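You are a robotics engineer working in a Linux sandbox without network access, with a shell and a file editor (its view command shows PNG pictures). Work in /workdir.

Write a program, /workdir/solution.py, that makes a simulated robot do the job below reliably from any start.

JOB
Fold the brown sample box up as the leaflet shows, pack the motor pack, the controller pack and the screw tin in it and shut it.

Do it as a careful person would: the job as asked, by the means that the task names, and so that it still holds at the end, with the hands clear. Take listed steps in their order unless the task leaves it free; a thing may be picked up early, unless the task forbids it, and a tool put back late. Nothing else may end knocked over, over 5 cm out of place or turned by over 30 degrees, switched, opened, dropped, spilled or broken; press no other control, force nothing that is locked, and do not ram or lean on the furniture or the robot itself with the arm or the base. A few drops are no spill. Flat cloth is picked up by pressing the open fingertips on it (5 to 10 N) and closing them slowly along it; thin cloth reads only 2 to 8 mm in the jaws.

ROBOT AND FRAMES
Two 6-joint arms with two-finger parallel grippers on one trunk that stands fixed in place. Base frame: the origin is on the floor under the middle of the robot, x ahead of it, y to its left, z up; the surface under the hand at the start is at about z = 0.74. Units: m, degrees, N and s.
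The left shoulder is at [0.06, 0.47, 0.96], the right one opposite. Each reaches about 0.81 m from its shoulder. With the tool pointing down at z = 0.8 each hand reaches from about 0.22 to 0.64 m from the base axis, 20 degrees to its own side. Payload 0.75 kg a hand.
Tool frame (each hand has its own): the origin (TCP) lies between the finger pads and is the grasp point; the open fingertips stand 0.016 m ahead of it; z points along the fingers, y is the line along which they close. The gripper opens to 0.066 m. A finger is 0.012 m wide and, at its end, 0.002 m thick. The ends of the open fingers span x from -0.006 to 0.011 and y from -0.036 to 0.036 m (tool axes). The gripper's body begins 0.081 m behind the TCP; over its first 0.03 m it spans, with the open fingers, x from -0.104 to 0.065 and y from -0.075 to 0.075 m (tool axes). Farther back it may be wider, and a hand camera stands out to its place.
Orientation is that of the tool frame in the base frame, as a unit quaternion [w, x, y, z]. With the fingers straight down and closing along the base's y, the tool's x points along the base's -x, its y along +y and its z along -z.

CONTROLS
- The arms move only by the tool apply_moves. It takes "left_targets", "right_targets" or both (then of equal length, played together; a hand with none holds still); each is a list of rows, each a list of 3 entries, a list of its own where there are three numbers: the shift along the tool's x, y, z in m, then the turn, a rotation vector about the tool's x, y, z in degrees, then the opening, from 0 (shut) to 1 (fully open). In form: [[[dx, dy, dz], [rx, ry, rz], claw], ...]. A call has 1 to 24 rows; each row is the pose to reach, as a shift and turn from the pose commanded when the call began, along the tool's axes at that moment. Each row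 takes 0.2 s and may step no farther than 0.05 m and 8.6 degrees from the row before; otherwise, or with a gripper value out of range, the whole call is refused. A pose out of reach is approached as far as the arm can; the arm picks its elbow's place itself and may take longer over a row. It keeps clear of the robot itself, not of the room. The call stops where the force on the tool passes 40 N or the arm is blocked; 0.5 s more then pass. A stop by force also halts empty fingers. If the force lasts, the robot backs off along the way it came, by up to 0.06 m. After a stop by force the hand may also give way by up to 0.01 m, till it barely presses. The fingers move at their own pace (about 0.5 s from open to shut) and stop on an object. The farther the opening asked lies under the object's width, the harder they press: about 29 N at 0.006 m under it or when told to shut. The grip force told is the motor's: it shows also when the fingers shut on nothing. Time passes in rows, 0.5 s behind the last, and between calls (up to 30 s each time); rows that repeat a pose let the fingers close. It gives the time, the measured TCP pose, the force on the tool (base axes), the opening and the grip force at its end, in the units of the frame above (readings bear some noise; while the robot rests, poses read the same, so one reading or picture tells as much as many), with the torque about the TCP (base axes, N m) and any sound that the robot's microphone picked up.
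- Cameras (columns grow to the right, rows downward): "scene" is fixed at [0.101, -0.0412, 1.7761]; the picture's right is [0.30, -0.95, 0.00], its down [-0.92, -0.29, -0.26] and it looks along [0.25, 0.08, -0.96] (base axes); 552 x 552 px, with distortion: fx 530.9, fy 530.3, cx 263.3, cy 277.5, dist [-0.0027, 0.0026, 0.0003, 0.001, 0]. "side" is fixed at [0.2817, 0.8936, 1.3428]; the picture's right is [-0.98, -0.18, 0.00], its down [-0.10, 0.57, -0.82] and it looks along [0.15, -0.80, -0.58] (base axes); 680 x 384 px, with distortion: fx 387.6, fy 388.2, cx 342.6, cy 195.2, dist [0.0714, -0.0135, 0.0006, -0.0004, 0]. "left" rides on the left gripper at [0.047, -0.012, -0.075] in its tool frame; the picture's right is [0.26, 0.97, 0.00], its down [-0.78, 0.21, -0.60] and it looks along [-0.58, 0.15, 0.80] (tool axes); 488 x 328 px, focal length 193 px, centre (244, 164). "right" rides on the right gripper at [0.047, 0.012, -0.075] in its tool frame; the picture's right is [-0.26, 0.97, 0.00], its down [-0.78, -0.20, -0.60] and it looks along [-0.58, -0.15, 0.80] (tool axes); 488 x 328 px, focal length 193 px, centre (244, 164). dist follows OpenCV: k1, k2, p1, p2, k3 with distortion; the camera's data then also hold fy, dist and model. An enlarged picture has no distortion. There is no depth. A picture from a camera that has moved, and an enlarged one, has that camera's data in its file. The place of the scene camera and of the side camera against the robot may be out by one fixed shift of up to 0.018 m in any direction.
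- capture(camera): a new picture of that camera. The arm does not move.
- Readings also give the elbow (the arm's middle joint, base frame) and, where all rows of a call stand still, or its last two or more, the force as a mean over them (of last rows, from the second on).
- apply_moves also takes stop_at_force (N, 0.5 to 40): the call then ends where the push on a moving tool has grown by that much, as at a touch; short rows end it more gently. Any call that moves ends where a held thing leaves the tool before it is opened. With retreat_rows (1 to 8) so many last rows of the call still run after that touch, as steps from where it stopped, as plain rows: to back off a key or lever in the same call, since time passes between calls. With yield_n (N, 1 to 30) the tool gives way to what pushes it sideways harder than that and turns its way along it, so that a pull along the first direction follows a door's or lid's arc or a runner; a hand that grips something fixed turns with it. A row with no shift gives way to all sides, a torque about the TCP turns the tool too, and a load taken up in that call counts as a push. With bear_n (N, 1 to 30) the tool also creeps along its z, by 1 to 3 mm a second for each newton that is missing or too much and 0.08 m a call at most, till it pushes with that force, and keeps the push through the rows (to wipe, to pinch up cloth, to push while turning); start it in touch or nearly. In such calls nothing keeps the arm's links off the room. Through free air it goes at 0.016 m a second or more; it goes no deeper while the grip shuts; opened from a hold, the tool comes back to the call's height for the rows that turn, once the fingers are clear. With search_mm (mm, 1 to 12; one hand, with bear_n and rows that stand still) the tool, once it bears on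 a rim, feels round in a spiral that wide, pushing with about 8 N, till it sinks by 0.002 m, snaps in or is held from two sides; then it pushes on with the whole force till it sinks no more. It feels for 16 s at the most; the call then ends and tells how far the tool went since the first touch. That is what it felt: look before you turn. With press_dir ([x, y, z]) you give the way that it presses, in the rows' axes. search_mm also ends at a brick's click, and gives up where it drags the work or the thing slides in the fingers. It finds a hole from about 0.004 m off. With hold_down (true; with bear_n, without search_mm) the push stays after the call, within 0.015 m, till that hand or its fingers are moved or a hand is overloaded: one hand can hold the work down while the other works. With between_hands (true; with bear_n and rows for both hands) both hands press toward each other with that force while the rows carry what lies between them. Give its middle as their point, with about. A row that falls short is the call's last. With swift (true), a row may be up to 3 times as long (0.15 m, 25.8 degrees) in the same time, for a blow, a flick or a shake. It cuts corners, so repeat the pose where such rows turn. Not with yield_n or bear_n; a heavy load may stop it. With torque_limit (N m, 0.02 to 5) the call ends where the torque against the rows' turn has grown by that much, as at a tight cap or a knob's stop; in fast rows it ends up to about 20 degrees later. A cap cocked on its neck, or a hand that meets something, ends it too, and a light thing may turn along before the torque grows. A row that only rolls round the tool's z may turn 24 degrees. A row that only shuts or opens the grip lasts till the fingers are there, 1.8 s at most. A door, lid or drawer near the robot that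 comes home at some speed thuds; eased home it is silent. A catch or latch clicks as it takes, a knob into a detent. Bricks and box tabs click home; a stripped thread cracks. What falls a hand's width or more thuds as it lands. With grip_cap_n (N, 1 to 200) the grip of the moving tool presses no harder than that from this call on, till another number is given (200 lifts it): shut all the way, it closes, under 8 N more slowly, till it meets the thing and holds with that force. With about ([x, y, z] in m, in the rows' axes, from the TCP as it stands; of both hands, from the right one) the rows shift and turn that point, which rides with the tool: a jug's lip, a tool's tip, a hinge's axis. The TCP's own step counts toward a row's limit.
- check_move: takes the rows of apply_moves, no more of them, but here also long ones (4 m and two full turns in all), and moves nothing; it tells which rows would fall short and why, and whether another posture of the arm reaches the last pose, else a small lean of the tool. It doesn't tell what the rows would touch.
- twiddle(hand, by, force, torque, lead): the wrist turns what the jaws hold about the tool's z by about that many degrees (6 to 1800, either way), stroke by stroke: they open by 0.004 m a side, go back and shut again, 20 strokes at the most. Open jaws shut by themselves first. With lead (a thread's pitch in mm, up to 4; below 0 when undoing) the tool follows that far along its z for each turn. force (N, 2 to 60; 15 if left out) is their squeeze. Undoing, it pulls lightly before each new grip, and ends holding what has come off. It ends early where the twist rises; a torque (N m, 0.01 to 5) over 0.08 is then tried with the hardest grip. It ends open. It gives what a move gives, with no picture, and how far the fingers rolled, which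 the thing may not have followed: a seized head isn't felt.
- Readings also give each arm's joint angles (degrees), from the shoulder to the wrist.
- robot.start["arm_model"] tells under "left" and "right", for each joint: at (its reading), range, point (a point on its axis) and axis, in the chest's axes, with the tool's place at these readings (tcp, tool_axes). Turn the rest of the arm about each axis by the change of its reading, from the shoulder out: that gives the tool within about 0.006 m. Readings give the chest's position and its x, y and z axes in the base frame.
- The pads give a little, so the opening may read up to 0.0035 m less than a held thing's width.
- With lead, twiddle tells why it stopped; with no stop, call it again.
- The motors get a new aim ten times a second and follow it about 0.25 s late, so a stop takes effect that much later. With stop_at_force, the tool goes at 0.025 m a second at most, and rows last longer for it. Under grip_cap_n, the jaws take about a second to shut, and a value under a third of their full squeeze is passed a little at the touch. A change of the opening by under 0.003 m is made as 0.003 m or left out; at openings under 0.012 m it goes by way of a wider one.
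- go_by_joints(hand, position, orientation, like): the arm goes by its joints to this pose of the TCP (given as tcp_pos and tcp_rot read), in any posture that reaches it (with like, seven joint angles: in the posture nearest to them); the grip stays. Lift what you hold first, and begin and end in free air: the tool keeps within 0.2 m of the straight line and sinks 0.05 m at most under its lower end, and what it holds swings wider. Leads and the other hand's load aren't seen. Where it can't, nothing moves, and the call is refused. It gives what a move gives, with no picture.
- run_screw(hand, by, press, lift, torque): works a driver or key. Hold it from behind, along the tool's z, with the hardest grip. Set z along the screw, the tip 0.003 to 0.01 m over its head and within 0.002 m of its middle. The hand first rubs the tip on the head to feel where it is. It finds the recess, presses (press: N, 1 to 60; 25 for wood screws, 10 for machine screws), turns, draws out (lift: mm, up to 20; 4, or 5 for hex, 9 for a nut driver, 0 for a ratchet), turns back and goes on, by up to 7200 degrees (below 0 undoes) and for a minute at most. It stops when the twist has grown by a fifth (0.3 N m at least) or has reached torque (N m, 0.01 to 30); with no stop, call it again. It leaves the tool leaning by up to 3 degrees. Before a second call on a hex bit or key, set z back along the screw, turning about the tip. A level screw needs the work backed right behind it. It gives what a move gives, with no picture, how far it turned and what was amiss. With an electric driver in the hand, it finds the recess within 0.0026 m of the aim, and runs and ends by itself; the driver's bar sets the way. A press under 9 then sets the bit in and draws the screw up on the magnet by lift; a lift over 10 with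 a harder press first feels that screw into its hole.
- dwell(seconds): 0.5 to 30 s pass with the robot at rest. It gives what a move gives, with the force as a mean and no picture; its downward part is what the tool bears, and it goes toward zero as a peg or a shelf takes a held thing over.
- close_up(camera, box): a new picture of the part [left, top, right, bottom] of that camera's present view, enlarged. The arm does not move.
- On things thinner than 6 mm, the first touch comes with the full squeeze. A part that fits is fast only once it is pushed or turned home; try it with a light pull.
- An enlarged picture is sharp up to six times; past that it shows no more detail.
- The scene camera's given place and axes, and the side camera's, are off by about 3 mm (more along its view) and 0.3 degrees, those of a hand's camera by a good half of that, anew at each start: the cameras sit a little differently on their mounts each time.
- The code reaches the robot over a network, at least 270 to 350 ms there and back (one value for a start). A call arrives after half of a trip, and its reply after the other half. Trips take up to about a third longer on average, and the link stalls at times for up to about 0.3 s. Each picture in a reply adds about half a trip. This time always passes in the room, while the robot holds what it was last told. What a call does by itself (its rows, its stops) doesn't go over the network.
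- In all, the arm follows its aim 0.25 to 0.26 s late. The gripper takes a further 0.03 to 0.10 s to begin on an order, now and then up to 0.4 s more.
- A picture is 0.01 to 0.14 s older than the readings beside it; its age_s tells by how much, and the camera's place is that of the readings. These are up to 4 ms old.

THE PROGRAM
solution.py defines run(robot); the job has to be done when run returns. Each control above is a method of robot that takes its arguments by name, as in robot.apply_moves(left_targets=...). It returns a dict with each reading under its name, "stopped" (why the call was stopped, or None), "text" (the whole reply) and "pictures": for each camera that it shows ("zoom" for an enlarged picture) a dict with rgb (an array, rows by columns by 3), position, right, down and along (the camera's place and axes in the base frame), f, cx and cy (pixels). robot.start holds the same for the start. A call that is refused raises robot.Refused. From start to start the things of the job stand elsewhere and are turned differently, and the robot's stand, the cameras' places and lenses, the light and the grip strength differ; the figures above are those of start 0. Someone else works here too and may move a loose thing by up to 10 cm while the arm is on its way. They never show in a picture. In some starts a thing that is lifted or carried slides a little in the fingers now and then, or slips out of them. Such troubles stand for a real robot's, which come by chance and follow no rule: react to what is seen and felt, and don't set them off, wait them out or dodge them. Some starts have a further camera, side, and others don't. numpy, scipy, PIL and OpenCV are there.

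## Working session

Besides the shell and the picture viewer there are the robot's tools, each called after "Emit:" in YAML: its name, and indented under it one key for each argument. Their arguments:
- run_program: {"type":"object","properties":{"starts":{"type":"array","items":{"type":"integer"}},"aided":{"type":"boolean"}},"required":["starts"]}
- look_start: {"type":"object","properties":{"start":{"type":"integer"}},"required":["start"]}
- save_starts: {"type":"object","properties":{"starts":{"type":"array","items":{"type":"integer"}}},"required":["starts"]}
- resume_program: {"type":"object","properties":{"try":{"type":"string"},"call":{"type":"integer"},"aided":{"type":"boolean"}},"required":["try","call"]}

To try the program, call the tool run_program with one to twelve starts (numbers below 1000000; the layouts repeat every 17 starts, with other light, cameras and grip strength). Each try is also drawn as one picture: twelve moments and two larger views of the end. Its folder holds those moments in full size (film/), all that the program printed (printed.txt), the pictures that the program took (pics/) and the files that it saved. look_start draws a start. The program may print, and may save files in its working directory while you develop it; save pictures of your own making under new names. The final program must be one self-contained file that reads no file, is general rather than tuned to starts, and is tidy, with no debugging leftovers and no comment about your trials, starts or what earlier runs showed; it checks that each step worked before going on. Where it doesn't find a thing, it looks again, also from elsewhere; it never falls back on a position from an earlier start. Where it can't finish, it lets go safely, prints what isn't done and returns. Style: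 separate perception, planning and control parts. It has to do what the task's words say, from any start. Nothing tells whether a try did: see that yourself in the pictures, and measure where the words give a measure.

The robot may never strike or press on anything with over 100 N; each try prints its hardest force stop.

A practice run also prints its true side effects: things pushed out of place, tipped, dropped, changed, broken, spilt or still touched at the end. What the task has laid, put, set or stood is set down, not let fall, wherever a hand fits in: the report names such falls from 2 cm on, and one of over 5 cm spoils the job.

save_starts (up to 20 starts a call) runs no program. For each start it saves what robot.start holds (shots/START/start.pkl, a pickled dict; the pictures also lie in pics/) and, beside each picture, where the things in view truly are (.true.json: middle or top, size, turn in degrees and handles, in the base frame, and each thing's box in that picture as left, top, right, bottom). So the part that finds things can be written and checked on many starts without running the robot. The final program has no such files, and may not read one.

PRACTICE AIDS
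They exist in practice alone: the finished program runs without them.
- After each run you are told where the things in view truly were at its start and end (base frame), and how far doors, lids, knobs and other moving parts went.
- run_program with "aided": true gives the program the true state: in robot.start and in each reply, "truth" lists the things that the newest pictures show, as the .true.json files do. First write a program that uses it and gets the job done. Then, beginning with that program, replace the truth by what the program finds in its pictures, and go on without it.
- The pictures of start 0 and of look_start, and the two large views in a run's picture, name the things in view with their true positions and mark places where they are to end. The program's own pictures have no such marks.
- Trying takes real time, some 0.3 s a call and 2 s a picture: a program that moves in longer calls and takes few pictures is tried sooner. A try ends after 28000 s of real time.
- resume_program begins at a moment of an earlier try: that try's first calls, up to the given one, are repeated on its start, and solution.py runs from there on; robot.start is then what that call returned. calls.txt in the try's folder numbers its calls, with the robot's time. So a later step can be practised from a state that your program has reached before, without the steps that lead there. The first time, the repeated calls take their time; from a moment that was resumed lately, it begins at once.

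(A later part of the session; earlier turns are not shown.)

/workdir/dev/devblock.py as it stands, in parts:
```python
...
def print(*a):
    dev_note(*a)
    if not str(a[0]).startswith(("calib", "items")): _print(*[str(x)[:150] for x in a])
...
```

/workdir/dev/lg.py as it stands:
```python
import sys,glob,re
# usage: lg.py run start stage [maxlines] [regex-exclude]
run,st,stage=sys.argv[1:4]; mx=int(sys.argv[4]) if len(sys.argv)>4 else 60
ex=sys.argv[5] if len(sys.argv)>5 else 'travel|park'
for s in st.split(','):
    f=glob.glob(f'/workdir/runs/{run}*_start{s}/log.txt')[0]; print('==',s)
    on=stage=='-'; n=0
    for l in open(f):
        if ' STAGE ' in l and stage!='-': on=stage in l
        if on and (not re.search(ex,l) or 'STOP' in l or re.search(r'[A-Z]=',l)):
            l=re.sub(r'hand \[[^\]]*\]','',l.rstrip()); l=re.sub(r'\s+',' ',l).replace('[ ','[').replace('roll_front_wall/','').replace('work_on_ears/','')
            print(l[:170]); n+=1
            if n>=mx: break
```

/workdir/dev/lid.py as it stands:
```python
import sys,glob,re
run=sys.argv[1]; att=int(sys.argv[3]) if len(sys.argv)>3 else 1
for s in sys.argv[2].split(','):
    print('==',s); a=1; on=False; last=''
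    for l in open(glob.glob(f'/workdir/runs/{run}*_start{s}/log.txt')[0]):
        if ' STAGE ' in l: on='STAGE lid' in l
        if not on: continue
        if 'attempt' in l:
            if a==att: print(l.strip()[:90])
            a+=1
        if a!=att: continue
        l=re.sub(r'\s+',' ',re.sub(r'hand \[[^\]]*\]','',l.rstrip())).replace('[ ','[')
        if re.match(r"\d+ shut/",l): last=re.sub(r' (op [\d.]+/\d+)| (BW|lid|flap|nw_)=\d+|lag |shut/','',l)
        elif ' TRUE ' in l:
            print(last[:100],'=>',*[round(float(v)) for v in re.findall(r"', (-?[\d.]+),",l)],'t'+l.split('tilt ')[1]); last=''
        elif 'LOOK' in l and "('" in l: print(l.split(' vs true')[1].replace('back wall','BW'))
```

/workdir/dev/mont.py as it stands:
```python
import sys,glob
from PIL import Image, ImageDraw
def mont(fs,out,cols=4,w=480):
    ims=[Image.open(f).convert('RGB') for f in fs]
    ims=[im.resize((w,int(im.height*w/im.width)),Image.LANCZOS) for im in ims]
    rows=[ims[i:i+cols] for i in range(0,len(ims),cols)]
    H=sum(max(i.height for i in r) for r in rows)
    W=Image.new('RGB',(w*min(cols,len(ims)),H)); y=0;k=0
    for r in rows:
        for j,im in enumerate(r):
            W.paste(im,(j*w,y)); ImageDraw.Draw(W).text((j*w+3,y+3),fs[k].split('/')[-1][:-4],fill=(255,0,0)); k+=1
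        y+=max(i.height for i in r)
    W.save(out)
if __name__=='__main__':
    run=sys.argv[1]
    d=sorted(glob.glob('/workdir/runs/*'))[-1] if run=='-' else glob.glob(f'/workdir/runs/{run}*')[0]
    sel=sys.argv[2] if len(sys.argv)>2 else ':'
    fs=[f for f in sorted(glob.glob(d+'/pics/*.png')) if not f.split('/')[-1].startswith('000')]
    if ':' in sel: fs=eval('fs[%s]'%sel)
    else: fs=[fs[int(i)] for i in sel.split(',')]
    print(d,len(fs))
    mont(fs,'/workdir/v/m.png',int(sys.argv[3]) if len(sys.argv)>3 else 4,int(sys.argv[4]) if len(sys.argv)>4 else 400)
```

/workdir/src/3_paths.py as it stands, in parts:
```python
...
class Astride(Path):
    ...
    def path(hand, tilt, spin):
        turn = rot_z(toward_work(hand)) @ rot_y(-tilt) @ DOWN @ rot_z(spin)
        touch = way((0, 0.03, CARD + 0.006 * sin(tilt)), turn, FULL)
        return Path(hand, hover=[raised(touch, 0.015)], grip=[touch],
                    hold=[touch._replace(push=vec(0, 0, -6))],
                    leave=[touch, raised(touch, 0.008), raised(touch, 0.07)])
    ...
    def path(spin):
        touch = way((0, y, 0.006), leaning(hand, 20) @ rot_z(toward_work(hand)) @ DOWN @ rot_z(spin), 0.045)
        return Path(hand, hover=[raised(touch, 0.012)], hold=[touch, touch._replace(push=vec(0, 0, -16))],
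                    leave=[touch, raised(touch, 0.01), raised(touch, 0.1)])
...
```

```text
truly, at the start (base frame, m): brown sample box middle [0.37, 0.271, 0.741], turned 29.0 degrees; motor pack middle [0.489, -0.022, 0.751], turned -13.0 degrees; brown sample box inside top [0.369, 0.273, 0.743], turned 29.0 degrees; controller pack middle [0.274, -0.028, 0.75], turned -138.0 degrees; screw tin middle [0.519, 0.089, 0.75], turned -34.0 degrees; brown sample box left front ear middle [0.318, 0.125, 0.741], turned to -0.0 degrees (shut 90.0, open 0.0); brown sample box inner wall middle [0.445, 0.134, 0.741], turned to -0.0 degrees (shut 90.0, open 0.0); brown sample box right side middle [0.472, 0.327, 0.741], turned to 0.0 degrees (shut 90.0, open 0.0); brown sample box back wall middle [0.321, 0.36, 0.741], turned to -0.0 degrees (shut 90.0, open 0.0); brown sample box right back ear middle [0.423, 0.415, 0.741], turned to 0.0 degrees (shut 90.0, open 0.0); brown sample box wall top middle [0.432, 0.158, 0.741], turned to -0.0 degrees (shut 90.0, open 0.0); brown sample box front wall middle [0.419, 0.182, 0.741], turned to -0.0 degrees (shut 90.0, open 0.0); brown sample box right front ear middle [0.521, 0.237, 0.741], turned to -0.0 degrees (shut 90.0, open 0.0); brown sample box left side middle [0.268, 0.215, 0.741], turned to 0.0 degrees (shut 90.0, open 0.0); brown sample box lid middle [0.275, 0.444, 0.741], turned to -0.0 degrees (shut 90.0, open 0.0); brown sample box left back ear middle [0.22, 0.304, 0.741], turned to 0.0 degrees (shut 90.0, open 0.0)
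truly, at the end (base frame, m): brown sample box middle [0.362, -0.04, 0.741], turned 1.0 degrees; motor pack middle [0.322, -0.017, 0.754], turned 2.0 degrees; brown sample box inside top [0.362, -0.039, 0.743], turned 1.0 degrees; controller pack middle [0.404, -0.022, 0.753], turned -87.0 degrees; screw tin middle [0.335, -0.069, 0.753], turned -134.0 degrees
truly, parts that move: brown sample box left front ear turns from 90 (shut) to 0 (open) degrees: -0 at the start, -11.4 to 147.2 on the way, 89.6 at the end; brown sample box inner wall turns from 90 (shut) to 0 (open) degrees: -0 at the start, -0 to 108.9 on the way, 86.9 at the end; brown sample box right side turns from 90 (shut) to 0 (open) degrees: 0 at the start, 0 to 136 on the way, 89.7 at the end; brown sample box back wall turns from 90 (shut) to 0 (open) degrees: -0 at the start, -2.9 to 90.6 on the way, 87.4 at the end; brown sample box right back ear turns from 90 (shut) to 0 (open) degrees: 0 at the start, -3 to 150.8 on the way, 89.4 at the end; brown sample box wall top turns from 90 (shut) to 0 (open) degrees: -0 at the start, -0 to 97.6 on the way, 92.2 at the end; brown sample box front wall turns from 90 (shut) to 0 (open) degrees: -0 at the start, -0 to 90.5 on the way, 89.4 at the end; brown sample box right front ear turns from 90 (shut) to 0 (open) degrees: -0 at the start, -2.9 to 149.5 on the way, 89.6 at the end
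near side, attempt 1: a move was stopped in row 6 (left hand): the force on the tool passed its limit at 42 N (the readings are from after the stop); 
The box is folded, packed and shut.
END 11 FW=89 WT=92 IW=87 BW=87 lid=93 flap=87 FS=90 FFE=90 FBE=89 fw_=95 NS=90 NFE=90 NBE=89 nw_=95 clock 1076 real 2031 cpu 25

start 5: the program ran to its end; ended at 991 s after 478 calls; force stops 0; side effects: none; picture: runs/065_start5/film.png
truly, at the start (base frame, m): brown sample box middle [0.353, 0.166, 0.741], turned -17.0 degrees; motor pack middle [0.37, -0.113, 0.751], turned 161.0 degrees; brown sample box inside top [0.354, 0.168, 0.743], turned -17.0 degrees; controller pack middle [0.258, -0.218, 0.75], turned -52.0 degrees; screw tin middle [0.476, -0.113, 0.75], turned -93.0 degrees; brown sample box right front ear middle [0.435, 0.035, 0.741], turned to -0.0 degrees (shut 90.0, open 0.0); brown sample box inner wall middle [0.308, 0.016, 0.741], turned to -0.0 degrees (shut 90.0, open 0.0); brown sample box wall top middle [0.316, 0.043, 0.741], turned to -0.0 degrees (shut 90.0, open 0.0); brown sample box front wall middle [0.324, 0.069, 0.741], turned to -0.0 degrees (shut 90.0, open 0.0); brown sample box left side middle [0.242, 0.2, 0.741], turned to 0.0 degrees (shut 90.0, open 0.0); brown sample box left front ear middle [0.213, 0.101, 0.741], turned to -0.0 degrees (shut 90.0, open 0.0); brown sample box right side middle [0.465, 0.133, 0.741], turned to 0.0 degrees (shut 90.0, open 0.0); brown sample box back wall middle [0.382, 0.263, 0.741], turned to -0.0 degrees (shut 90.0, open 0.0); brown sample box left back ear middle [0.271, 0.296, 0.741], turned to 0.0 degrees (shut 90.0, open 0.0); brown sample box right back ear middle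 [0.493, 0.23, 0.741], turned to 0.0 degrees (shut 90.0, open 0.0); leaflet middle [0.624, 0.213, 0.873], turned -98.0 degrees
truly, at the end (base frame, m): brown sample box middle [0.363, -0.024, 0.741], turned 5.0 degrees; motor pack middle [0.326, 0.0, 0.754], turned -175.0 degrees; brown sample box inside top [0.363, -0.023, 0.743], turned 5.0 degrees; controller pack middle [0.398, -0.006, 0.753], turned -84.0 degrees; screw tin middle [0.333, -0.057, 0.753], turned -88.0 degrees
truly, parts that move: brown sample box right front ear turns from 90 (shut) to 0 (open) degrees: -0 at the start, -3.5 to 144.5 on the way, 89.6 at the end; brown sample box inner wall turns from 90 (shut) to 0 (open) degrees: -0 at the start, -0 to 131.8 on the way, 101.7 at the end; brown sample box wall top turns from 90 (shut) to 0 (open) degrees: -0 at the start, -0 to 79.7 on the way, 77.3 at the end; brown sample box front wall turns from 90 (shut) to 0 (open) degrees: -0 at the start, -0.1 to 90.6 on the way, 89.6 at the end; brown sample box left side turns from 90 (shut) to 0 (open) degrees: 0 at the start, 0 to 140.9 on the way, 90.1 at the end; brown sample box left front ear turns from 90 (shut) to 0 (open) degrees: -0 at the start, -12.7 to 141.3 on the way, 89.6 at the end; brown sample box right side turns from 90 (shut) to 0 (open) degrees: 0 at the start, 0 to 136.3 on the way, 91.4 at the end; brown sample box back wall turns from 90 (shut) to 0 (open) degrees: -0 at the start, -0.8 to 90.6 on the way, 87.4 at the end
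The box is folded, packed and shut.
END 11 FW=90 WT=77 IW=102 BW=87 lid=93 flap=87 FS=91 FFE=90 FBE=90 fw_=96 NS=90 NFE=90 NBE=89 nw_=95 clock 991 real 1918 cpu 24

start 8: the program ran to its end; ended at 2209 s after 846 calls; force stops 0; side effects: none; picture: runs/065_start8/film.png
truly, at the start (base frame, m): brown sample box middle [0.352, 0.165, 0.741], turned 9.0 degrees; motor pack middle [0.347, -0.057, 0.751], turned -176.0 degrees; brown sample box inside top [0.352, 0.167, 0.743], turned 9.0 degrees; controller pack middle [0.206, -0.045, 0.75], turned -88.0 degrees; screw tin middle [0.555, -0.002, 0.75], turned -38.0 degrees; leaflet middle [0.612, 0.355, 0.873], turned -89.0 degrees; brown sample box inner wall middle [0.378, 0.011, 0.741], turned to -0.0 degrees (shut 90.0, open 0.0); brown sample box wall top middle [0.373, 0.038, 0.741], turned to -0.0 degrees (shut 90.0, open 0.0); brown sample box left front ear middle [0.254, 0.045, 0.741], turned to -0.0 degrees (shut 90.0, open 0.0); brown sample box front wall middle [0.369, 0.065, 0.741], turned to -0.0 degrees (shut 90.0, open 0.0); brown sample box right lid wing middle [0.424, 0.38, 0.741], turned to 0.0 degrees (shut 90.0, open 0.0); brown sample box right back ear middle [0.45, 0.283, 0.741], turned to 0.0 degrees (shut 90.0, open 0.0); brown sample box lid middle [0.32, 0.36, 0.741], turned to 0.0 degrees (shut 90.0, open 0.0); brown sample box back wall middle [0.336, 0.265, 0.741], turned to -0.0 degrees (shut 90.0, open 0.0); brown sample box right front ear middle [0.483, 0.083, 0.741], turned to -0.0 degrees (shut 90.0, open 0.0); brown sample box right side middle [0.467, 0.184, 0.741], turned to 0.0 degrees (shut 90.0, open 0.0)
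truly, at the end (base frame, m): brown sample box middle [0.337, -0.086, 0.741], turned -10.0 degrees; motor pack middle [0.303, -0.055, 0.754], turned 170.0 degrees; brown sample box inside top [0.337, -0.085, 0.743], turned -10.0 degrees; controller pack middle [0.383, -0.081, 0.753], turned -100.0 degrees; screw tin middle [0.303, -0.109, 0.753], turned -35.0 degrees; brown sample box wall top middle [0.324, -0.159, 0.79], turned to 92.4 degrees (shut 90.0, open 0.0); brown sample box front wall middle [0.324, -0.162, 0.766], turned to 89.4 degrees (shut 90.0, open 0.0); brown sample box inner wall middle [0.325, -0.155, 0.766], turned to 86.8 degrees (shut 90.0, open 0.0); brown sample box left front ear middle [0.263, -0.148, 0.766], turned to 89.6 degrees (shut 90.0, open 0.0); brown sample box right front ear middle [0.386, -0.169, 0.766], turned to 89.6 degrees (shut 90.0, open 0.0)
truly, parts that move: brown sample box inner wall turns from 90 (shut) to 0 (open) degrees: -0 at the start, -0 to 109.3 on the way, 86.8 at the end; brown sample box wall top turns from 90 (shut) to 0 (open) degrees: -0 at the start, -0 to 97.6 on the way, 92.4 at the end; brown sample box left front ear turns from 90 (shut) to 0 (open) degrees: -0 at the start, -9.2 to 145.8 on the way, 89.6 at the end; brown sample box front wall turns from 90 (shut) to 0 (open) degrees: -0 at the start, -0.1 to 90.5 on the way, 89.4 at the end; brown sample box right lid wing turns from 90 (shut) to 0 (open) degrees: 0 at the start, 0 to 172 on the way, 95.3 at the end; brown sample box right back ear turns from 90 (shut) to 0 (open) degrees: 0 at the start, -12.5 to 172 on the way, 93.4 at the end; brown sample box lid turns from 90 (shut) to 0 (open) degrees: 0 at the start, 0 to 0.3 on the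 way, -0 at the end; brown sample box back wall turns from 90 (shut) to 0 (open) degrees: -0 at the start, -0.4 to 0.2 on the way, 0 at the end
packing, attempt 1: not all the things are in the box
packing, attempt 2: not all the things are in the box
packing, attempt 3: not all the things are in the box
packing, attempt 4: not all the things are in the box
Stopped: 4 attempts have failed. Not done: packing, lid.
END 9 FW=89 WT=92 IW=87 flap=77 FS=90 FFE=90 FBE=93 fw_=95 NS=89 NFE=90 NBE=92 nw_=95 clock 2209 real 3284 cpu 73

start 9: the program ran to its end; ended at 3993 s after 1467 calls; force stops 0; side effects: none; picture: runs/065_start9/film.png
truly, at the start (base frame, m): brown sample box middle [0.343, 0.16, 0.741], turned 4.0 degrees; motor pack middle [0.355, -0.247, 0.751], turned -122.0 degrees; brown sample box inside top [0.343, 0.162, 0.743], turned 4.0 degrees; controller pack middle [0.528, -0.241, 0.75], turned -77.0 degrees; screw tin middle [0.385, -0.089, 0.75], turned -9.0 degrees; brown sample box left front ear middle [0.235, 0.049, 0.741], turned to -0.0 degrees (shut 90.0, open 0.0); brown sample box left side middle [0.227, 0.151, 0.741], turned to 0.0 degrees (shut 90.0, open 0.0); brown sample box front wall middle [0.35, 0.059, 0.741], turned to -0.0 degrees (shut 90.0, open 0.0); brown sample box wall top middle [0.352, 0.031, 0.741], turned to -0.0 degrees (shut 90.0, open 0.0); brown sample box inner wall middle [0.354, 0.004, 0.741], turned to -0.0 degrees (shut 90.0, open 0.0); brown sample box left back ear middle [0.22, 0.252, 0.741], turned to 0.0 degrees (shut 90.0, open 0.0); brown sample box back wall middle [0.335, 0.261, 0.741], turned to -0.0 degrees (shut 90.0, open 0.0); brown sample box right front ear middle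 [0.466, 0.066, 0.741], turned to -0.0 degrees (shut 90.0, open 0.0); brown sample box right side middle [0.459, 0.168, 0.741], turned to 0.0 degrees (shut 90.0, open 0.0); brown sample box right back ear middle [0.451, 0.269, 0.741], turned to 0.0 degrees (shut 90.0, open 0.0); brown sample box left lid wing middle [0.222, 0.352, 0.741], turned to 0.0 degrees (shut 90.0, open 0.0)
truly, at the end (base frame, m): brown sample box middle [0.378, -0.05, 0.742], turned 1.0 degrees; motor pack middle [0.489, -0.348, 0.766], turned -28.0 degrees; brown sample box inside top [0.378, -0.048, 0.743], turned 1.0 degrees; controller pack middle [0.528, -0.241, 0.75], turned -77.0 degrees; screw tin middle [0.303, -0.304, 0.75], turned -10.0 degrees
truly, parts that move: brown sample box left front ear turns from 90 (shut) to 0 (open) degrees: -0 at the start, -14 to 143.4 on the way, 89.6 at the end; brown sample box left side turns from 90 (shut) to 0 (open) degrees: 0 at the start, 0 to 141.4 on the way, 90.4 at the end; brown sample box front wall turns from 90 (shut) to 0 (open) degrees: -0 at the start, -0 to 90.5 on the way, 89.4 at the end; brown sample box wall top turns from 90 (shut) to 0 (open) degrees: -0 at the start, -0.1 to 97.4 on the way, 93.4 at the end; brown sample box inner wall turns from 90 (shut) to 0 (open) degrees: -0 at the start, -0 to 109.1 on the way, 85.8 at the end; brown sample box left back ear turns from 90 (shut) to 0 (open) degrees: 0 at the start, -14 to 172 on the way, 92 at the end; brown sample box back wall turns from 90 (shut) to 0 (open) degrees: -0 at the start, -1.3 to 0.1 on the way, -0 at the end; brown sample box right front ear turns from 90 (shut) to 0 (open) degrees: -0 at the start, -1.3 to 141.8 on the way, 89.6 at the end
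packing, attempt 1: not all the things are in the box
packing, attempt 2: not all the things are in the box
packing, attempt 3: not all the things are in the box
packing, attempt 4: not all the things are in the box
Stopped: 4 attempts have failed. Not done: packing, lid.
END 9 FW=89 WT=93 IW=86 flap=76 FS=92 FFE=90 FBE=92 fw_=96 NS=90 NFE=90 NBE=92 nw_=96 clock 3993 real 5108 cpu 335

start 10: the program ran to its end; ended at 1022 s after 474 calls; force stops 0; side effects: none; picture: runs/065_start10/film.png
truly, at the start (base frame, m): brown sample box middle [0.49, 0.165, 0.741], turned 12.0 degrees; motor pack middle [0.483, -0.186, 0.751], turned 162.0 degrees; brown sample box inside top [0.49, 0.167, 0.743], turned 12.0 degrees; controller pack middle [0.409, -0.09, 0.75], turned -135.0 degrees; screw tin middle [0.613, -0.121, 0.75], turned 119.0 degrees; brown sample box left front ear middle [0.398, 0.041, 0.741], turned to -0.0 degrees (shut 90.0, open 0.0); brown sample box left side middle [0.376, 0.141, 0.741], turned to 0.0 degrees (shut 90.0, open 0.0); brown sample box left back ear middle [0.355, 0.239, 0.741], turned to 0.0 degrees (shut 90.0, open 0.0); brown sample box inner wall middle [0.523, 0.012, 0.741], turned to -0.0 degrees (shut 90.0, open 0.0); brown sample box wall top middle [0.518, 0.039, 0.741], turned to -0.0 degrees (shut 90.0, open 0.0); brown sample box front wall middle [0.512, 0.066, 0.741], turned to -0.0 degrees (shut 90.0, open 0.0); brown sample box back wall middle [0.468, 0.264, 0.741], turned to -0.0 degrees (shut 90.0, open 0.0); brown sample box left lid wing middle [0.344, 0.339, 0.741], turned to 0.0 degrees (shut 90.0, open 0.0); brown sample box lid middle [0.448, 0.358, 0.741], turned to 0.0 degrees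 (shut 90.0, open 0.0); brown sample box right side middle [0.603, 0.19, 0.741], turned to 0.0 degrees (shut 90.0, open 0.0); brown sample box right back ear middle [0.582, 0.289, 0.741], turned to 0.0 degrees (shut 90.0, open 0.0)
truly, at the end (base frame, m): brown sample box middle [0.402, -0.047, 0.741], turned -5.0 degrees; motor pack middle [0.367, -0.018, 0.754], turned 174.0 degrees; brown sample box inside top [0.402, -0.046, 0.743], turned -5.0 degrees; controller pack middle [0.444, -0.038, 0.753], turned -95.0 degrees; screw tin middle [0.365, -0.074, 0.753], turned 158.0 degrees
truly, parts that move: brown sample box left front ear turns from 90 (shut) to 0 (open) degrees: -0 at the start, -15.3 to 143.5 on the way, 89.6 at the end; brown sample box left side turns from 90 (shut) to 0 (open) degrees: 0 at the start, 0 to 142.1 on the way, 90 at the end; brown sample box left back ear turns from 90 (shut) to 0 (open) degrees: 0 at the start, -15.2 to 172 on the way, 89.4 at the end; brown sample box inner wall turns from 90 (shut) to 0 (open) degrees: -0 at the start, -0 to 109.3 on the way, 84.3 at the end; brown sample box wall top turns from 90 (shut) to 0 (open) degrees: -0 at the start, -0 to 96.9 on the way, 94.9 at the end; brown sample box front wall turns from 90 (shut) to 0 (open) degrees: -0 at the start, -0 to 90.5 on the way, 89.4 at the end; brown sample box back wall turns from 90 (shut) to 0 (open) degrees: -0 at the start, -0.9 to 90.6 on the way, 86.7 at the end; brown sample box left lid wing turns from 90 (shut) to 0 (open) degrees: 0 at the start, 0 to 172 on the way, 95.7 at the end
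The box is folded, packed and shut.
END 11 FW=89 WT=95 IW=84 BW=87 lid=84 flap=92 FS=91 FFE=90 FBE=90 fw_=96 NS=90 NFE=90 NBE=89 nw_=96 clock 1022 real 1960 cpu 25

start 11: the program ran to its end; ended at 993 s after 470 calls; force stops 0; side effects: none; picture: runs/065_start11/film.png
truly, at the start (base frame, m): brown sample box middle [0.338, 0.142, 0.741], turned -15.0 degrees; motor pack middle [0.405, -0.126, 0.751], turned 13.0 degrees; brown sample box inside top [0.338, 0.143, 0.743], turned -15.0 degrees; controller pack middle [0.542, 0.067, 0.75], turned -169.0 degrees; screw tin middle [0.23, -0.119, 0.75], turned -78.0 degrees; brown sample box inner wall middle [0.297, -0.01, 0.741], turned to -0.0 degrees (shut 90.0, open 0.0); brown sample box wall top middle [0.304, 0.017, 0.741], turned to -0.0 degrees (shut 90.0, open 0.0); brown sample box left side middle [0.226, 0.172, 0.741], turned to 0.0 degrees (shut 90.0, open 0.0); brown sample box right front ear middle [0.423, 0.012, 0.741], turned to -0.0 degrees (shut 90.0, open 0.0); brown sample box left front ear middle [0.199, 0.073, 0.741], turned to -0.0 degrees (shut 90.0, open 0.0); brown sample box front wall middle [0.311, 0.044, 0.741], turned to -0.0 degrees (shut 90.0, open 0.0); brown sample box left back ear middle [0.253, 0.269, 0.741], turned to 0.0 degrees (shut 90.0, open 0.0); brown sample box back wall middle [0.365, 0.239, 0.741], turned to -0.0 degrees (shut 90.0, open 0.0); brown sample box right side middle [0.45, 0.111, 0.741], turned to 0.0 degrees (shut 90.0, open 0.0); brown sample box right back ear middle [0.476, 0.208, 0.741], turned to 0.0 degrees (shut 90.0, open 0.0); brown sample box left lid wing middle [0.289, 0.363, 0.741], turned to 0.0 degrees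 (shut 90.0, open 0.0)
truly, at the end (base frame, m): brown sample box middle [0.386, -0.058, 0.741], turned -1.0 degrees; motor pack middle [0.347, -0.035, 0.754], turned -1.0 degrees; brown sample box inside top [0.386, -0.056, 0.743], turned -1.0 degrees; controller pack middle [0.43, -0.047, 0.753], turned -90.0 degrees; screw tin middle [0.355, -0.089, 0.753], turned -20.0 degrees
truly, parts that move: brown sample box inner wall turns from 90 (shut) to 0 (open) degrees: -0 at the start, -0 to 109 on the way, 87.9 at the end; brown sample box wall top turns from 90 (shut) to 0 (open) degrees: -0 at the start, -0 to 96.8 on the way, 91.2 at the end; brown sample box left side turns from 90 (shut) to 0 (open) degrees: 0 at the start, 0 to 142.7 on the way, 89.5 at the end; brown sample box right front ear turns from 90 (shut) to 0 (open) degrees: -0 at the start, -8.5 to 148.5 on the way, 89.6 at the end; brown sample box left front ear turns from 90 (shut) to 0 (open) degrees: -0 at the start, -17.2 to 142.7 on the way, 89.6 at the end; brown sample box front wall turns from 90 (shut) to 0 (open) degrees: -0 at the start, -0 to 90.5 on the way, 89.4 at the end; brown sample box left back ear turns from 90 (shut) to 0 (open) degrees: 0 at the start, -17.2 to 172 on the way, 90.4 at the end; brown sample box back wall turns from 90 (shut) to 0 (open) degrees: -0 at the start, -1.2 to 90.6 on the way, 87.4 at the end
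The box is folded, packed and shut.
END 11 FW=89 WT=91 IW=88 BW=87 lid=92 flap=88 FS=91 FFE=90 FBE=91 fw_=94 NS=90 NFE=90 NBE=90 nw_=96 clock 993 real 1892 cpu 24

start 12: the program ran to its end; ended at 1104 s after 509 calls; force stops 0; side effects: none; picture: runs/065_start12/film.png
truly, at the start (base frame, m): brown sample box middle [0.333, 0.198, 0.741], turned -20.0 degrees; motor pack middle [0.552, 0.064, 0.751], turned -83.0 degrees; brown sample box inside top [0.333, 0.199, 0.743], turned -20.0 degrees; controller pack middle [0.503, -0.061, 0.75], turned 15.0 degrees; screw tin middle [0.42, -0.074, 0.75], turned -99.0 degrees; brown sample box inner wall middle [0.28, 0.05, 0.741], turned to -0.0 degrees (shut 90.0, open 0.0); brown sample box right front ear middle [0.408, 0.062, 0.741], turned to -0.0 degrees (shut 90.0, open 0.0); brown sample box wall top middle [0.289, 0.076, 0.741], turned to -0.0 degrees (shut 90.0, open 0.0); brown sample box front wall middle [0.299, 0.102, 0.741], turned to -0.0 degrees (shut 90.0, open 0.0); brown sample box back wall middle [0.367, 0.293, 0.741], turned to -0.0 degrees (shut 90.0, open 0.0); brown sample box right side middle [0.442, 0.159, 0.741], turned to 0.0 degrees (shut 90.0, open 0.0); brown sample box left side middle [0.223, 0.236, 0.741], turned to 0.0 degrees (shut 90.0, open 0.0); brown sample box right back ear middle [0.476, 0.254, 0.741], turned to 0.0 degrees (shut 90.0, open 0.0); brown sample box left back ear middle [0.257, 0.331, 0.741], turned to 0.0 degrees (shut 90.0, open 0.0); brown sample box lid middle [0.399, 0.383, 0.741], turned to 0.0 degrees (shut 90.0, open 0.0); brown sample box left front ear middle [0.189, 0.14, 0.741], turned to -0.0 degrees (shut 90.0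, open 0.0)
truly, at the end (base frame, m): brown sample box middle [0.354, -0.115, 0.741], turned -8.0 degrees; motor pack middle [0.322, -0.081, 0.754], turned -98.0 degrees; brown sample box inside top [0.354, -0.114, 0.743], turned -8.0 degrees; controller pack middle [0.402, -0.112, 0.753], turned 82.0 degrees; screw tin middle [0.314, -0.139, 0.753], turned -107.0 degrees; brown sample box wall top middle [0.344, -0.188, 0.79], turned to 92.1 degrees (shut 90.0, open 0.0); brown sample box front wall middle [0.344, -0.191, 0.766], turned to 89.4 degrees (shut 90.0, open 0.0); brown sample box left front ear middle [0.282, -0.18, 0.766], turned to 89.6 degrees (shut 90.0, open 0.0); brown sample box lid flap middle [0.345, -0.18, 0.779], turned to 89.5 degrees (shut 90.0, open 0.0); brown sample box inner wall middle [0.345, -0.184, 0.766], turned to 87.1 degrees (shut 90.0, open 0.0); brown sample box right front ear middle [0.406, -0.196, 0.766], turned to 89.6 degrees (shut 90.0, open 0.0)
truly, parts that move: brown sample box inner wall turns from 90 (shut) to 0 (open) degrees: -0 at the start, -0 to 108.6 on the way, 87.1 at the end; brown sample box right front ear turns from 90 (shut) to 0 (open) degrees: -0 at the start, -8.9 to 146.1 on the way, 89.6 at the end; brown sample box wall top turns from 90 (shut) to 0 (open) degrees: -0 at the start, -0 to 97 on the way, 92.1 at the end; brown sample box front wall turns from 90 (shut) to 0 (open) degrees: -0 at the start, -0.1 to 90.5 on the way, 89.4 at the end; brown sample box back wall turns from 90 (shut) to 0 (open) degrees: -0 at the start, -0.5 to 90.6 on the way, 87.2 at the end; brown sample box right side turns from 90 (shut) to 0 (open) degrees: 0 at the start, 0 to 139 on the way, 89.6 at the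 end; brown sample box left side turns from 90 (shut) to 0 (open) degrees: 0 at the start, 0 to 138.4 on the way, 89.6 at the end; brown sample box right back ear turns from 90 (shut) to 0 (open) degrees: 0 at the start, -8.9 to 172 on the way, 89.5 at the end
The box is folded, packed and shut.
END 11 FW=89 WT=92 IW=87 BW=87 lid=90 flap=90 FS=90 FFE=90 FBE=90 fw_=96 NS=90 NFE=90 NBE=90 nw_=95 clock 1103 real 2062 cpu 25

start 13: the program ran to its end; ended at 785 s after 369 calls; force stops 0; side effects: none; picture: runs/065_start13/film.png
truly, at the start (base frame, m): brown sample box middle [0.352, 0.188, 0.741], turned 18.0 degrees; motor pack middle [0.505, -0.209, 0.751], turned 108.0 degrees; brown sample box inside top [0.351, 0.19, 0.743], turned 18.0 degrees; controller pack middle [0.497, -0.108, 0.75], turned -16.0 degrees; screw tin middle [0.532, -0.011, 0.75], turned 3.0 degrees; brown sample box left side middle [0.241, 0.153, 0.741], turned to 0.0 degrees (shut 90.0, open 0.0); brown sample box back wall middle [0.321, 0.285, 0.741], turned to -0.0 degrees (shut 90.0, open 0.0); brown sample box front wall middle [0.383, 0.092, 0.741], turned to -0.0 degrees (shut 90.0, open 0.0); brown sample box left back ear middle [0.21, 0.249, 0.741], turned to 0.0 degrees (shut 90.0, open 0.0); brown sample box left front ear middle [0.272, 0.055, 0.741], turned to -0.0 degrees (shut 90.0, open 0.0); brown sample box wall top middle [0.391, 0.065, 0.741], turned to -0.0 degrees (shut 90.0, open 0.0); brown sample box right side middle [0.462, 0.224, 0.741], turned to 0.0 degrees (shut 90.0, open 0.0); brown sample box inner wall middle [0.399, 0.039, 0.741], turned to -0.0 degrees (shut 90.0, open 0.0); brown sample box right back ear middle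 [0.431, 0.32, 0.741], turned to 0.0 degrees (shut 90.0, open 0.0); brown sample box right front ear middle [0.493, 0.126, 0.741], turned to -0.0 degrees (shut 90.0, open 0.0); brown sample box lid middle [0.291, 0.376, 0.741], turned to 0.0 degrees (shut 90.0, open 0.0)
truly, at the end (base frame, m): brown sample box middle [0.375, -0.065, 0.742], turned 0.0 degrees; motor pack middle [0.551, -0.308, 0.751], turned 107.0 degrees; brown sample box inside top [0.375, -0.064, 0.743], turned 0.0 degrees; controller pack middle [0.293, -0.318, 0.75], turned -15.0 degrees; screw tin middle [0.532, -0.011, 0.75], turned 3.0 degrees
truly, parts that move: brown sample box left side turns from 90 (shut) to 0 (open) degrees: 0 at the start, 0 to 137.4 on the way, 90.3 at the end; brown sample box back wall turns from 90 (shut) to 0 (open) degrees: -0 at the start, -0.8 to 0.4 on the way, -0 at the end; brown sample box front wall turns from 90 (shut) to 0 (open) degrees: -0 at the start, -0 to 90.5 on the way, 89.5 at the end; brown sample box left back ear turns from 90 (shut) to 0 (open) degrees: 0 at the start, -6.6 to 172 on the way, 92.2 at the end; brown sample box left front ear turns from 90 (shut) to 0 (open) degrees: -0 at the start, -6.6 to 144.1 on the way, 89.6 at the end; brown sample box wall top turns from 90 (shut) to 0 (open) degrees: -0 at the start, -0 to 97.6 on the way, 93.8 at the end; brown sample box right side turns from 90 (shut) to 0 (open) degrees: 0 at the start, 0 to 139.1 on the way, 91.5 at the end; brown sample box inner wall turns from 90 (shut) to 0 (open) degrees: -0 at the start, -0 to 109.1 on the way, 85.3 at the end
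s[self.done])
    ~~~~~~~~~~~~~^^^^^^^^^^^^^^^^^^^^^^^^^^^^^^^^^^^^^^^^^^
  File "solution.py", line 2163, in do_stage
    return work(stage)
  File "solution.py", line 2479, in pack
    dev_stand(self)  # DEV
    ~~~~~~~~~^^^^^^
  File "solution.py", line 2758, in dev_stand
    r, path, p = best; dev_note("STAND room", r)
    ^^^^^^^^^^
ValueError: not enough values to unpack (expected 3, got 1)

start 16: the program ran to its end; ended at 998 s after 468 calls; force stops 0; side effects: none; picture: runs/065_start16/film.png
truly, at the start (base frame, m): brown sample box middle [0.294, 0.227, 0.741], turned 1.0 degrees; motor pack middle [0.399, -0.054, 0.751], turned -66.0 degrees; brown sample box inside top [0.294, 0.229, 0.743], turned 1.0 degrees; controller pack middle [0.314, -0.182, 0.75], turned 31.0 degrees; screw tin middle [0.489, -0.088, 0.75], turned 66.0 degrees; brown sample box right side middle [0.41, 0.229, 0.741], turned to 0.0 degrees (shut 90.0, open 0.0); brown sample box back wall middle [0.292, 0.328, 0.741], turned to -0.0 degrees (shut 90.0, open 0.0); brown sample box right back ear middle [0.408, 0.33, 0.741], turned to 0.0 degrees (shut 90.0, open 0.0); brown sample box front wall middle [0.296, 0.126, 0.741], turned to -0.0 degrees (shut 90.0, open 0.0); brown sample box inner wall middle [0.296, 0.071, 0.741], turned to -0.0 degrees (shut 90.0, open 0.0); brown sample box right front ear middle [0.412, 0.126, 0.741], turned to -0.0 degrees (shut 90.0, open 0.0); brown sample box left side middle [0.178, 0.225, 0.741], turned to 0.0 degrees (shut 90.0, open 0.0); brown sample box wall top middle [0.296, 0.098, 0.741], turned to -0.0 degrees (shut 90.0, open 0.0); brown sample box left back ear middle [0.176, 0.326, 0.741],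 turned to 0.0 degrees (shut 90.0, open 0.0); brown sample box lid middle [0.291, 0.424, 0.741], turned to 0.0 degrees (shut 90.0, open 0.0); brown sample box right lid wing middle [0.397, 0.429, 0.741], turned to 0.0 degrees (shut 90.0, open 0.0)
truly, at the end (base frame, m): brown sample box middle [0.37, -0.047, 0.741], turned 1.0 degrees; motor pack middle [0.333, -0.025, 0.754], turned -90.0 degrees; brown sample box inside top [0.37, -0.045, 0.743], turned 1.0 degrees; controller pack middle [0.405, -0.032, 0.753], turned 91.0 degrees; screw tin middle [0.339, -0.082, 0.753], turned 66.0 degrees
truly, parts that move: brown sample box right side turns from 90 (shut) to 0 (open) degrees: 0 at the start, 0 to 138.8 on the way, 91.4 at the end; brown sample box back wall turns from 90 (shut) to 0 (open) degrees: -0 at the start, -1.2 to 90.6 on the way, 87.5 at the end; brown sample box right back ear turns from 90 (shut) to 0 (open) degrees: 0 at the start, -8.5 to 172 on the way, 90.1 at the end; brown sample box front wall turns from 90 (shut) to 0 (open) degrees: -0 at the start, -0 to 90.5 on the way, 89.4 at the end; brown sample box inner wall turns from 90 (shut) to 0 (open) degrees: -0 at the start, -0 to 108.9 on the way, 87.5 at the end; brown sample box right front ear turns from 90 (shut) to 0 (open) degrees: -0 at the start, -8.6 to 141.2 on the way, 89.6 at the end; brown sample box left side turns from 90 (shut) to 0 (open) degrees: 0 at the start, 0 to 133.6 on the way, 90 at the end; brown sample box wall top turns from 90 (shut) to 0 (open) degrees: -0 at the start, -0 to 96.6 on the way, 91.6 at the end
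The box is folded, packed and shut.
END 11 FW=89 WT=92 IW=88 BW=88 lid=93 flap=87 FS=91 FFE=90 FBE=90 fw_=95 NS=90 NFE=90 NBE=90 nw_=96 clock 998 real 1909 cpu 23
```

```bash
cd /workdir; python3 dev/lid.py 065 2,3,4,5,10,11,12,16 | grep -E "==|over|meet|bend|enter|home|flap'|attempt" | sed -E 's/ l \[.*\| / /' | cut -c1-130
```

```text
== 2
464 over r [0 0 -1] F [0 0 -2] => 91 62 56 94 t0
467 meet r [1 0 -1] F [-2 -4 2] => 89 64 81 94 t0
468 bend r [0 6 7] F [-3 -6 1] => 90 60 134 94 t0
 [4.2 -0.6] -0.3 tilt 0 51/55 [('lid', 61, 59.5), ('flap', 98, 134.4)]
471 enter r [-1 0 -4] F [0 0 3] => 88 82 110 94 t0
472 home r [-2 0 -2] F [0 0 2] => 89 92 88 94 t0
== 3
439 over r [0 1 -2] F [-1 -1 -2] => 91 61 56 95 t0
442 meet r [0 -1 -1] F [-3 -3 3] => 90 64 81 95 t0
443 bend r [-1 7 6] F [-4 -5 2] => 90 61 134 95 t0
 [1.8 -4.4] -0.2 tilt 0 65/65 [('lid', 62, 60.3), ('flap', 98, 135.6)]
446 enter r [-2 1 -4] F [0 1 2] => 89 82 123 95 t0
447 lid, attempt 1: a move was stopped in row 10 (right hand): the force on the tool passe
== 4
467 over r [-1 1 0] F [0 -1 -3] => 90 57 56 95 t0
470 meet r [1 2 0] F [-3 -4 2] => 86 66 82 95 t0
471 bend r [2 8 10] F [-2 -6 2] => 86 60 126 95 t0
 [6.2 7.4] 0.6 tilt 0 134/164 [('lid', 55, 60.2), ('flap', 98, 126.5)]
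474 enter r [-3 1 -2] F [1 0 4] => 90 81 116 95 t0
476 home r [-3 1 -2] F [-1 1 2] NBE=90 => 90 93 87 95 t0
== 5
462 over r [-2 0 1] F [-1 -1 -3] => 90 62 56 96 t0
465 meet r [-3 1 -1] F [-2 -4 2] => 90 63 79 96 t0
466 bend r [-3 7 6] F [-3 -6 1] => 89 62 133 96 t0
 [4.5 0.3] 0.2 tilt 0 65/73 [('lid', 63, 62.1), ('flap', 98, 134.3)]
469 enter r [-4 -1 -5] F [-1 -1 4] NBE=90 => 88 83 109 96 t0
470 home r [-5 -1 -3] F [0 0 2] FBE=90 => 88 93 87 95 t0
== 10
455 over r [1 -1 -1] F [-1 0 -3] => 91 58 57 96 t0
458 meet r [1 -1 -1] F [-3 -3 2] => 90 64 78 96 t0
459 bend r [2 5 8] F [-5 -6 1] => 88 64 127 96 t0
 [9. 0.7] 0.2 tilt 0 98/102 [('lid', 63, 63.5), ('flap', 98, 128.1)]
462 enter r [0 0 -2] F [0 -1 6] => 88 84 106 96 t0
464 home r [-1 14 21] F [-4 -2 30] WT=95 IW=85 FBE=90 NBE=89 => 87 87 105 96 t0
== 11
452 over r [-2 0 -1] F [1 0 -3] => 91 57 58 96 t0
455 meet r [-2 0 -3] F [-3 -2 2] => 90 63 86 96 t0
457 bend r [-4 7 5] F [-3 -6 2] => 88 62 130 96 t0
 [1.5 -1.4] -0.2 tilt 0 61/62 [('lid', 63, 62.3), ('flap', 98, 130.8)]
460 enter r [-4 0 -4] F [1 0 3] => 91 81 113 96 t0
461 home r [-5 1 -3] F [0 0 2] => 90 91 89 96 t0
== 12
492 over r [1 -2 0] F [0 0 -3] => 91 60 55 95 t0
495 meet r [0 0 1] F [-3 -4 2] => 90 62 79 95 t0
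496 bend r [2 7 9] F [-2 -6 2] => 90 62 138 95 t0
 [7.4 -4.8] -0.7 tilt 0 151/191 [('lid', 66, 60.9), ('flap', 98, 137.6)]
499 enter r [-3 -2 -1] F [0 0 2] => 90 79 110 95 t0
500 home r [-3 0 -1] F [0 0 3] => 91 90 90 95 t0
== 16
451 over r [-2 0 -1] F [-1 0 -3] => 91 61 57 96 t0
454 meet r [1 -1 -1] F [-1 -3 2] => 90 61 79 96 t0
455 bend r [0 6 7] F [-2 -6 0] => 89 60 129 96 t0
 [0.6 -1.5] 0.2 tilt 0 53/57 [('lid', 60, 59.5), ('flap', 98, 129.4)]
458 enter r [-3 -1 -5] F [1 0 3] => 87 83 106 96 t0
460 home r [-3 -1 -3] F [1 0 2] FBE=91 NBE=90 => 88 93 87 96 t0
```

```bash
cd /workdir && python3 dev/lg.py 065 8 packing 60 'travel|park|/carry' | cut -c1-160 | head -32; python3 dev/lg.py 065 9 packing 40 | cut -c1-160 | sed -n 5,40p
```

```text
== 8
388 STAGE packing clock 849.9 real 1646 cpu 28
390 LOOK [0.346 -0.085 -10.184] vs true [1.5 -0.5] -0.2 tilt 0 271/295 []
391 check screw tin 0.8891
394 reach motor pack 0.8302 [0.0005 0. -1. ]
398 carried motor pack 0.0509 True 0.0509
401 laid motor pack 0.7185 [-0.006 -0.003 0. ]
406 reach controller pack 0.393 [0.001 0.003 0. ]
407 refind/withdraw l lag [-2 0 -2] F [0 1 -2] op 32.0/0
410 items [('con', 0.43), ('con', 0.1), ('con', 0.15), ('con', 0.2)]
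410 items [('con', 0.2), ('con', 0.22), ('con', 0.16), ('con', 0.43)]
411 items [('con', 0.45), ('con', 0.14), ('con', 0.06), ('con', 0.08)]
411 items [('con', 0.18), ('con', 0.21), ('con', 0.15), ('con', 0.45)]
413 items [('con', 0.22), ('con', 0.23), ('con', 0.23), ('con', 0.37)]
413 items [('con', 0.21), ('con', 0.22), ('con', 0.2), ('con', 0.18)]
416 items [('con', 0.14), ('con', 0.18), ('con', 0.22), ('con', 0.13)]
416 items [('con', 0.12), ('con', 0.14), ('con', 0.18), ('con', 0.18)]
418 items [('con', 0.26), ('con', 0.14), ('con', 0.26), ('con', 0.17)]
418 items [('con', 0.24), ('con', 0.26), ('con', 0.14), ('con', 0.12)]
420 items [('con', 0.24), ('con', 0.14), ('con', 0.15), ('con', 0.14)]
420 items [('con', 0.19), ('con', 0.13), ('con', 0.09), ('con', 0.24)]
422 items [('con', 0.64), ('con', 0.21), ('con', 0.22), ('con', 0.18)]
422 ITEMS [('scr', array([0.558, -0.002, 0. ]), array([3., -0.])), ('mot', array([0.31 , -0.057, -10.184]), array([3., -3.])), ('con', array([0.208, -0.047, -89
427 reach controller pack 0.4374 [0.002 0.0035 1. ]
428 shift_one/slide l lag [0 1 0] F [1 -3 12] op 17.1/0
429 shift_one/slide l lag [-4 0 0] F [2 -7 2] op 17.0/0
430 shift_one/slide l lag [0 2 0] F [0 1 -3] op 17.0/0
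431 refind/withdraw l lag [0 1 -1] F [0 0 -3] op 33.0/0
434 items [('con', 0.65), ('con', 0.18), ('con', 0.28), ('con', 0.21)]
434 ITEMS [('scr', array([0.558, -0.002, 0. ]), array([3., -0.])), ('mot', array([0.31 , -0.057, -10.184]), array([3., -3.])), ('con', array([0.224, -0.013, -88
438 reach controller pack 0.3724 [0.003 0.0015 -2.5 ]
439 refind/withdraw l lag [-1 -1 0] F [1 1 -2] op 31.0/0
376 check controller pack 0.8268
376 check motor pack 0.8274
376 STAND room 33.4869
380 pack/dev_stand r lag [1 2 0] F [-2 0 2] op 66.0/0
381 pack/dev_stand r lag [2 1 0] F [-3 -1 1] op 50.8/12
382 pack/dev_stand r lag [2 1 2] F [-7 -3 4] op 50.8/13
383 pack/dev_stand r lag [2 1 2] F [0 0 -2] op 65.7/0
386 items [('mot', 0.33), ('mot', 0.33), ('mot', 0.12), ('mot', 0.14)]
386 items [('mot', 0.25), ('mot', 0.22), ('mot', 0.33), ('mot', 0.17)]
387 items [('mot', 0.39), ('mot', 0.32), ('mot', 0.14), ('mot', 0.13)]
387 items [('mot', 0.23), ('mot', 0.18), ('mot', 0.39), ('mot', 0.32)]
389 items [('mot', 0.11), ('mot', 0.1), ('mot', 0.11), ('mot', 0.09)]
389 items [('mot', 0.26), ('mot', 0.11), ('mot', 0.1), ('mot', 0.23)]
392 items [('mot', 0.14), ('mot', 0.13), ('mot', 0.17), ('mot', 0.14)]
392 items [('mot', 0.14), ('mot', 0.13), ('mot', 0.17), ('mot', 0.13)]
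394 items [('mot', 0.23), ('mot', 0.26), ('mot', 0.19), ('mot', 0.22)]
394 items [('mot', 0.23), ('mot', 0.26), ('mot', 0.19), ('mot', 0.22)]
396 items [('mot', 0.47), ('mot', 0.15), ('mot', 0.17), ('mot', 0.15)]
396 items [('mot', 0.17), ('mot', 0.47), ('mot', 0.14), ('mot', 0.15)]
398 items [('mot', 0.17), ('mot', 0.16), ('mot', 0.09), ('mot', 0.15)]
398 items [('mot', 0.23), ('mot', 0.17), ('mot', 0.21), ('mot', 0.17)]
401 items [('mot', 0.28), ('mot', 0.13), ('mot', 0.14), ('mot', 0.12)]
401 items [('mot', 0.28), ('mot', 0.25), ('mot', 0.25), ('mot', 0.14)]
403 items [('mot', 0.17), ('mot', 0.17), ('mot', 0.12), ('mot', 0.13)]
403 items [('mot', 0.16), ('mot', 0.21), ('mot', 0.17), ('mot', 0.08)]
403 STOOD {'name': 'motor pack', 'centre': [0.489, -0.348, 0.766], 'size': [0.052, 0.052, 0.022], 'yaw': -28.0, 'tilt': 90, 'foot_top_z': [0.74, 0.792], 'n': 40
408 reach motor pack 0.189 [0.003 0.0045 10. ]
409 refind/withdraw r lag [1 0 -1] F [-1 0 -2] op 65.7/0
411 items [('mot', 0.33), ('mot', 0.32), ('mot', 0.12), ('mot', 0.12)]
411 items [('mot', 0.25), ('mot', 0.22), ('mot', 0.33), ('mot', 0.17)]
412 items [('mot', 0.39), ('mot', 0.32), ('mot', 0.14), ('mot', 0.12)]
412 items [('mot', 0.23), ('mot', 0.18), ('mot', 0.39), ('mot', 0.32)]
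414 items [('mot', 0.06), ('mot', 0.06), ('mot', 0.06), ('mot', 0.09)]
414 items [('mot', 0.26), ('mot', 0.18), ('mot', 0.06), ('mot', 0.23)]
417 items [('mot', 0.14), ('mot', 0.14), ('mot', 0.17), ('mot', 0.12)]
417 items [('mot', 0.14), ('mot', 0.15), ('mot', 0.14), ('mot', 0.17)]
```

```bash
cd /workdir && grep -E "^(44[3-9]|45[0-3]) " runs/065_start3/log.txt | cut -c1-230; echo; grep -E "^(46[2-9]|47[0-9]) " runs/065_start10/log.txt | cut -c1-230
```

```text
443 shut/bend l lag [0 0 3] F [ 0  4 -1] op 59.8/2 | r lag [-1  7  6] F [-4 -5  2] op 33.6/1 lid=61 flap=134
443 TRUE [('back wall', 89.6, 0), ('lid', 60.6, 0), ('flap', 134.5, 0), ('near wing', 95.1, 0)] tilt 0
445 LOOK [ 0.381 -0.043  0.769] vs true [ 1.8 -4.4] -0.2 tilt 0 65/65 hand [-0.1  0.2  1.1  3.1 -2.5  5.5] [('lid', 62, 60.3), ('flap', 98, 135.6)]
446 shut/enter l lag [-2 -5  5] F [-3  3  1] op 59.3/0 | r lag [-2  1 -4] F [0 1 2] op 32.7/2 BW=89 lid=82 flap=123
446 TRUE [('back wall', 88.9, 0), ('lid', 82.4, 0), ('flap', 123.2, 0), ('near wing', 95.1, 0)] tilt 0
447 shut/home l lag [ 0 -1  2] F [0 1 1] op 56.4/0 | r lag [ 0 15 28] F [-2 -2  5] op 59.8/0 lid=85 flap=93 FBE=91 NBE=90 STOP stopped in row 10 (right hand): the force on the tool passed its limit at 42 N (the readings are from a
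447 lid, attempt 1: a move was stopped in row 10 (right hand): the force on the tool passed its limit at 42 N (the readings are from after the stop); the commanded pose is now the measured one
448 clear_hands/withdraw r lag [-1 -3 -1] F [-1 -1 -3] op 66.0/0 
449 clear_hands/withdraw l lag [-1  0 -1] F [-1  0 -2] op 66.0/0 BW=83 lid=63 flap=74
450 travel/travel r lag [0 1 4] F [3 0 1] op 66.0/0 BW=79 lid=59
451 travel/travel l lag [-2  1 -2] F [-2 -2 -2] op 66.0/0 
452 LOOK [ 0.386 -0.054  0.135] vs true [ 2.  -5.7] -0.9 tilt 0 163/270 hand [] [('back wall', 50, 79.0), ('lid', 56, 59.0)]
453 travel/travel r lag [-1 -2 -4] F [-3 -2  1] op 0.0/17 lid=50

462 shut/enter l lag [-1 -4  2] F [-2  3  2] op 59.0/1 | r lag [ 0  0 -2] F [ 0 -1  6] op 33.5/0 lid=84 flap=106
463 TRUE [('back wall', 88.2, 0), ('lid', 83.7, 0), ('flap', 106.0, 0), ('near wing', 95.9, 2)] tilt 0
464 shut/home l lag [-2 -1  0] F [-4  4  0] op 56.0/0 | r lag [-1 14 21] F [-4 -2 30] op 58.3/0 WT=95 IW=85 lid=87 FBE=90 NBE=89
465 TRUE [('back wall', 86.9, 0), ('lid', 86.7, 0), ('flap', 104.8, 0), ('near wing', 95.9, 4)] tilt 0
466 shut/leave l lag [3 3 0] F [ 4 -4 -3] op 50.0/0 
467 TRUE [('back wall', 86.9, 0), ('lid', 86.7, 0), ('flap', 104.8, 0), ('near wing', 95.9, 6)] tilt 0
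468 shut/leave r lag [ 0 -2 -1] F [ 0  0 -2] op 59.7/0 lid=84 flap=92
469 TRUE [('back wall', 86.7, 0), ('lid', 84.4, 0), ('flap', 91.8, 0), ('near wing', 95.9, 8)] tilt 0
470 travel/travel l lag [ 0  3 -2] F [0 0 1] op 65.0/0 
472 LOOK [ 0.41  -0.04  -4.832] vs true [7.8 6.7] 0.2 tilt 0 251/290 hand [-0.8 -0.4 -0.1  1.4  0.9 -1.2] [('back wall', 95, 86.7), ('lid', 77, 84.4)]
472 The box is folded, packed and shut.
473 clear_hands/withdraw r lag [ 1 -2 -1] F [ 0  0 -3] op 65.8/0 
474 travel/travel r lag [ 0  0 -2] F [ 0  0 -2] op 65.8/0 
474 END 11 FW=89 WT=95 IW=84 BW=87 lid=84 flap=92 FS=91 FFE=90 FBE=90 fw_=96 NS=90 NFE=90 NBE=89 nw_=96 clock 1022 real 1960 cpu 25
```

```bash
cd /workdir && cat > dev/pics.py <<'E'
import glob,sys
sys.path.insert(0,'/workdir/dev')
from mont import mont
def bycall(run,s):
    d=glob.glob(f'/workdir/runs/{run}*_start{s}')[0]
    fs=sorted((f for f in glob.glob(d+'/pics/*.png') if '/000_' not in f),key=lambda f:int(f.split('/')[-1].split('_')[0]))
    caps=[int(l.split()[0]) for l in open(d+'/calls.txt') if l.split()[-1] in('capture','close_up')]
    return dict(zip(caps,fs))
if __name__=='__main__':
    fs=[]
    for a in sys.argv[2:]:
        s,lo,hi=map(int,a.split(':')); B=bycall(sys.argv[1],s); sel=[(c,f) for c,f in B.items() if lo<=c<=hi]; print(s,[(c,f.split('/')[-1]) for c,f in sel]); fs+=[f for c,f in sel]
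    mont(fs,'/workdir/v/m.png',min(3,len(fs)),480)
E
python3 dev/pics.py 065 10:463:475 3:447:453
```

```text
10 [(463, '515_zoom.png'), (465, '517_zoom.png'), (467, '519_zoom.png'), (469, '521_zoom.png'), (471, '524_zoom.png'), (472, '525_right.png')]
3 [(452, '505_zoom.png')]
```

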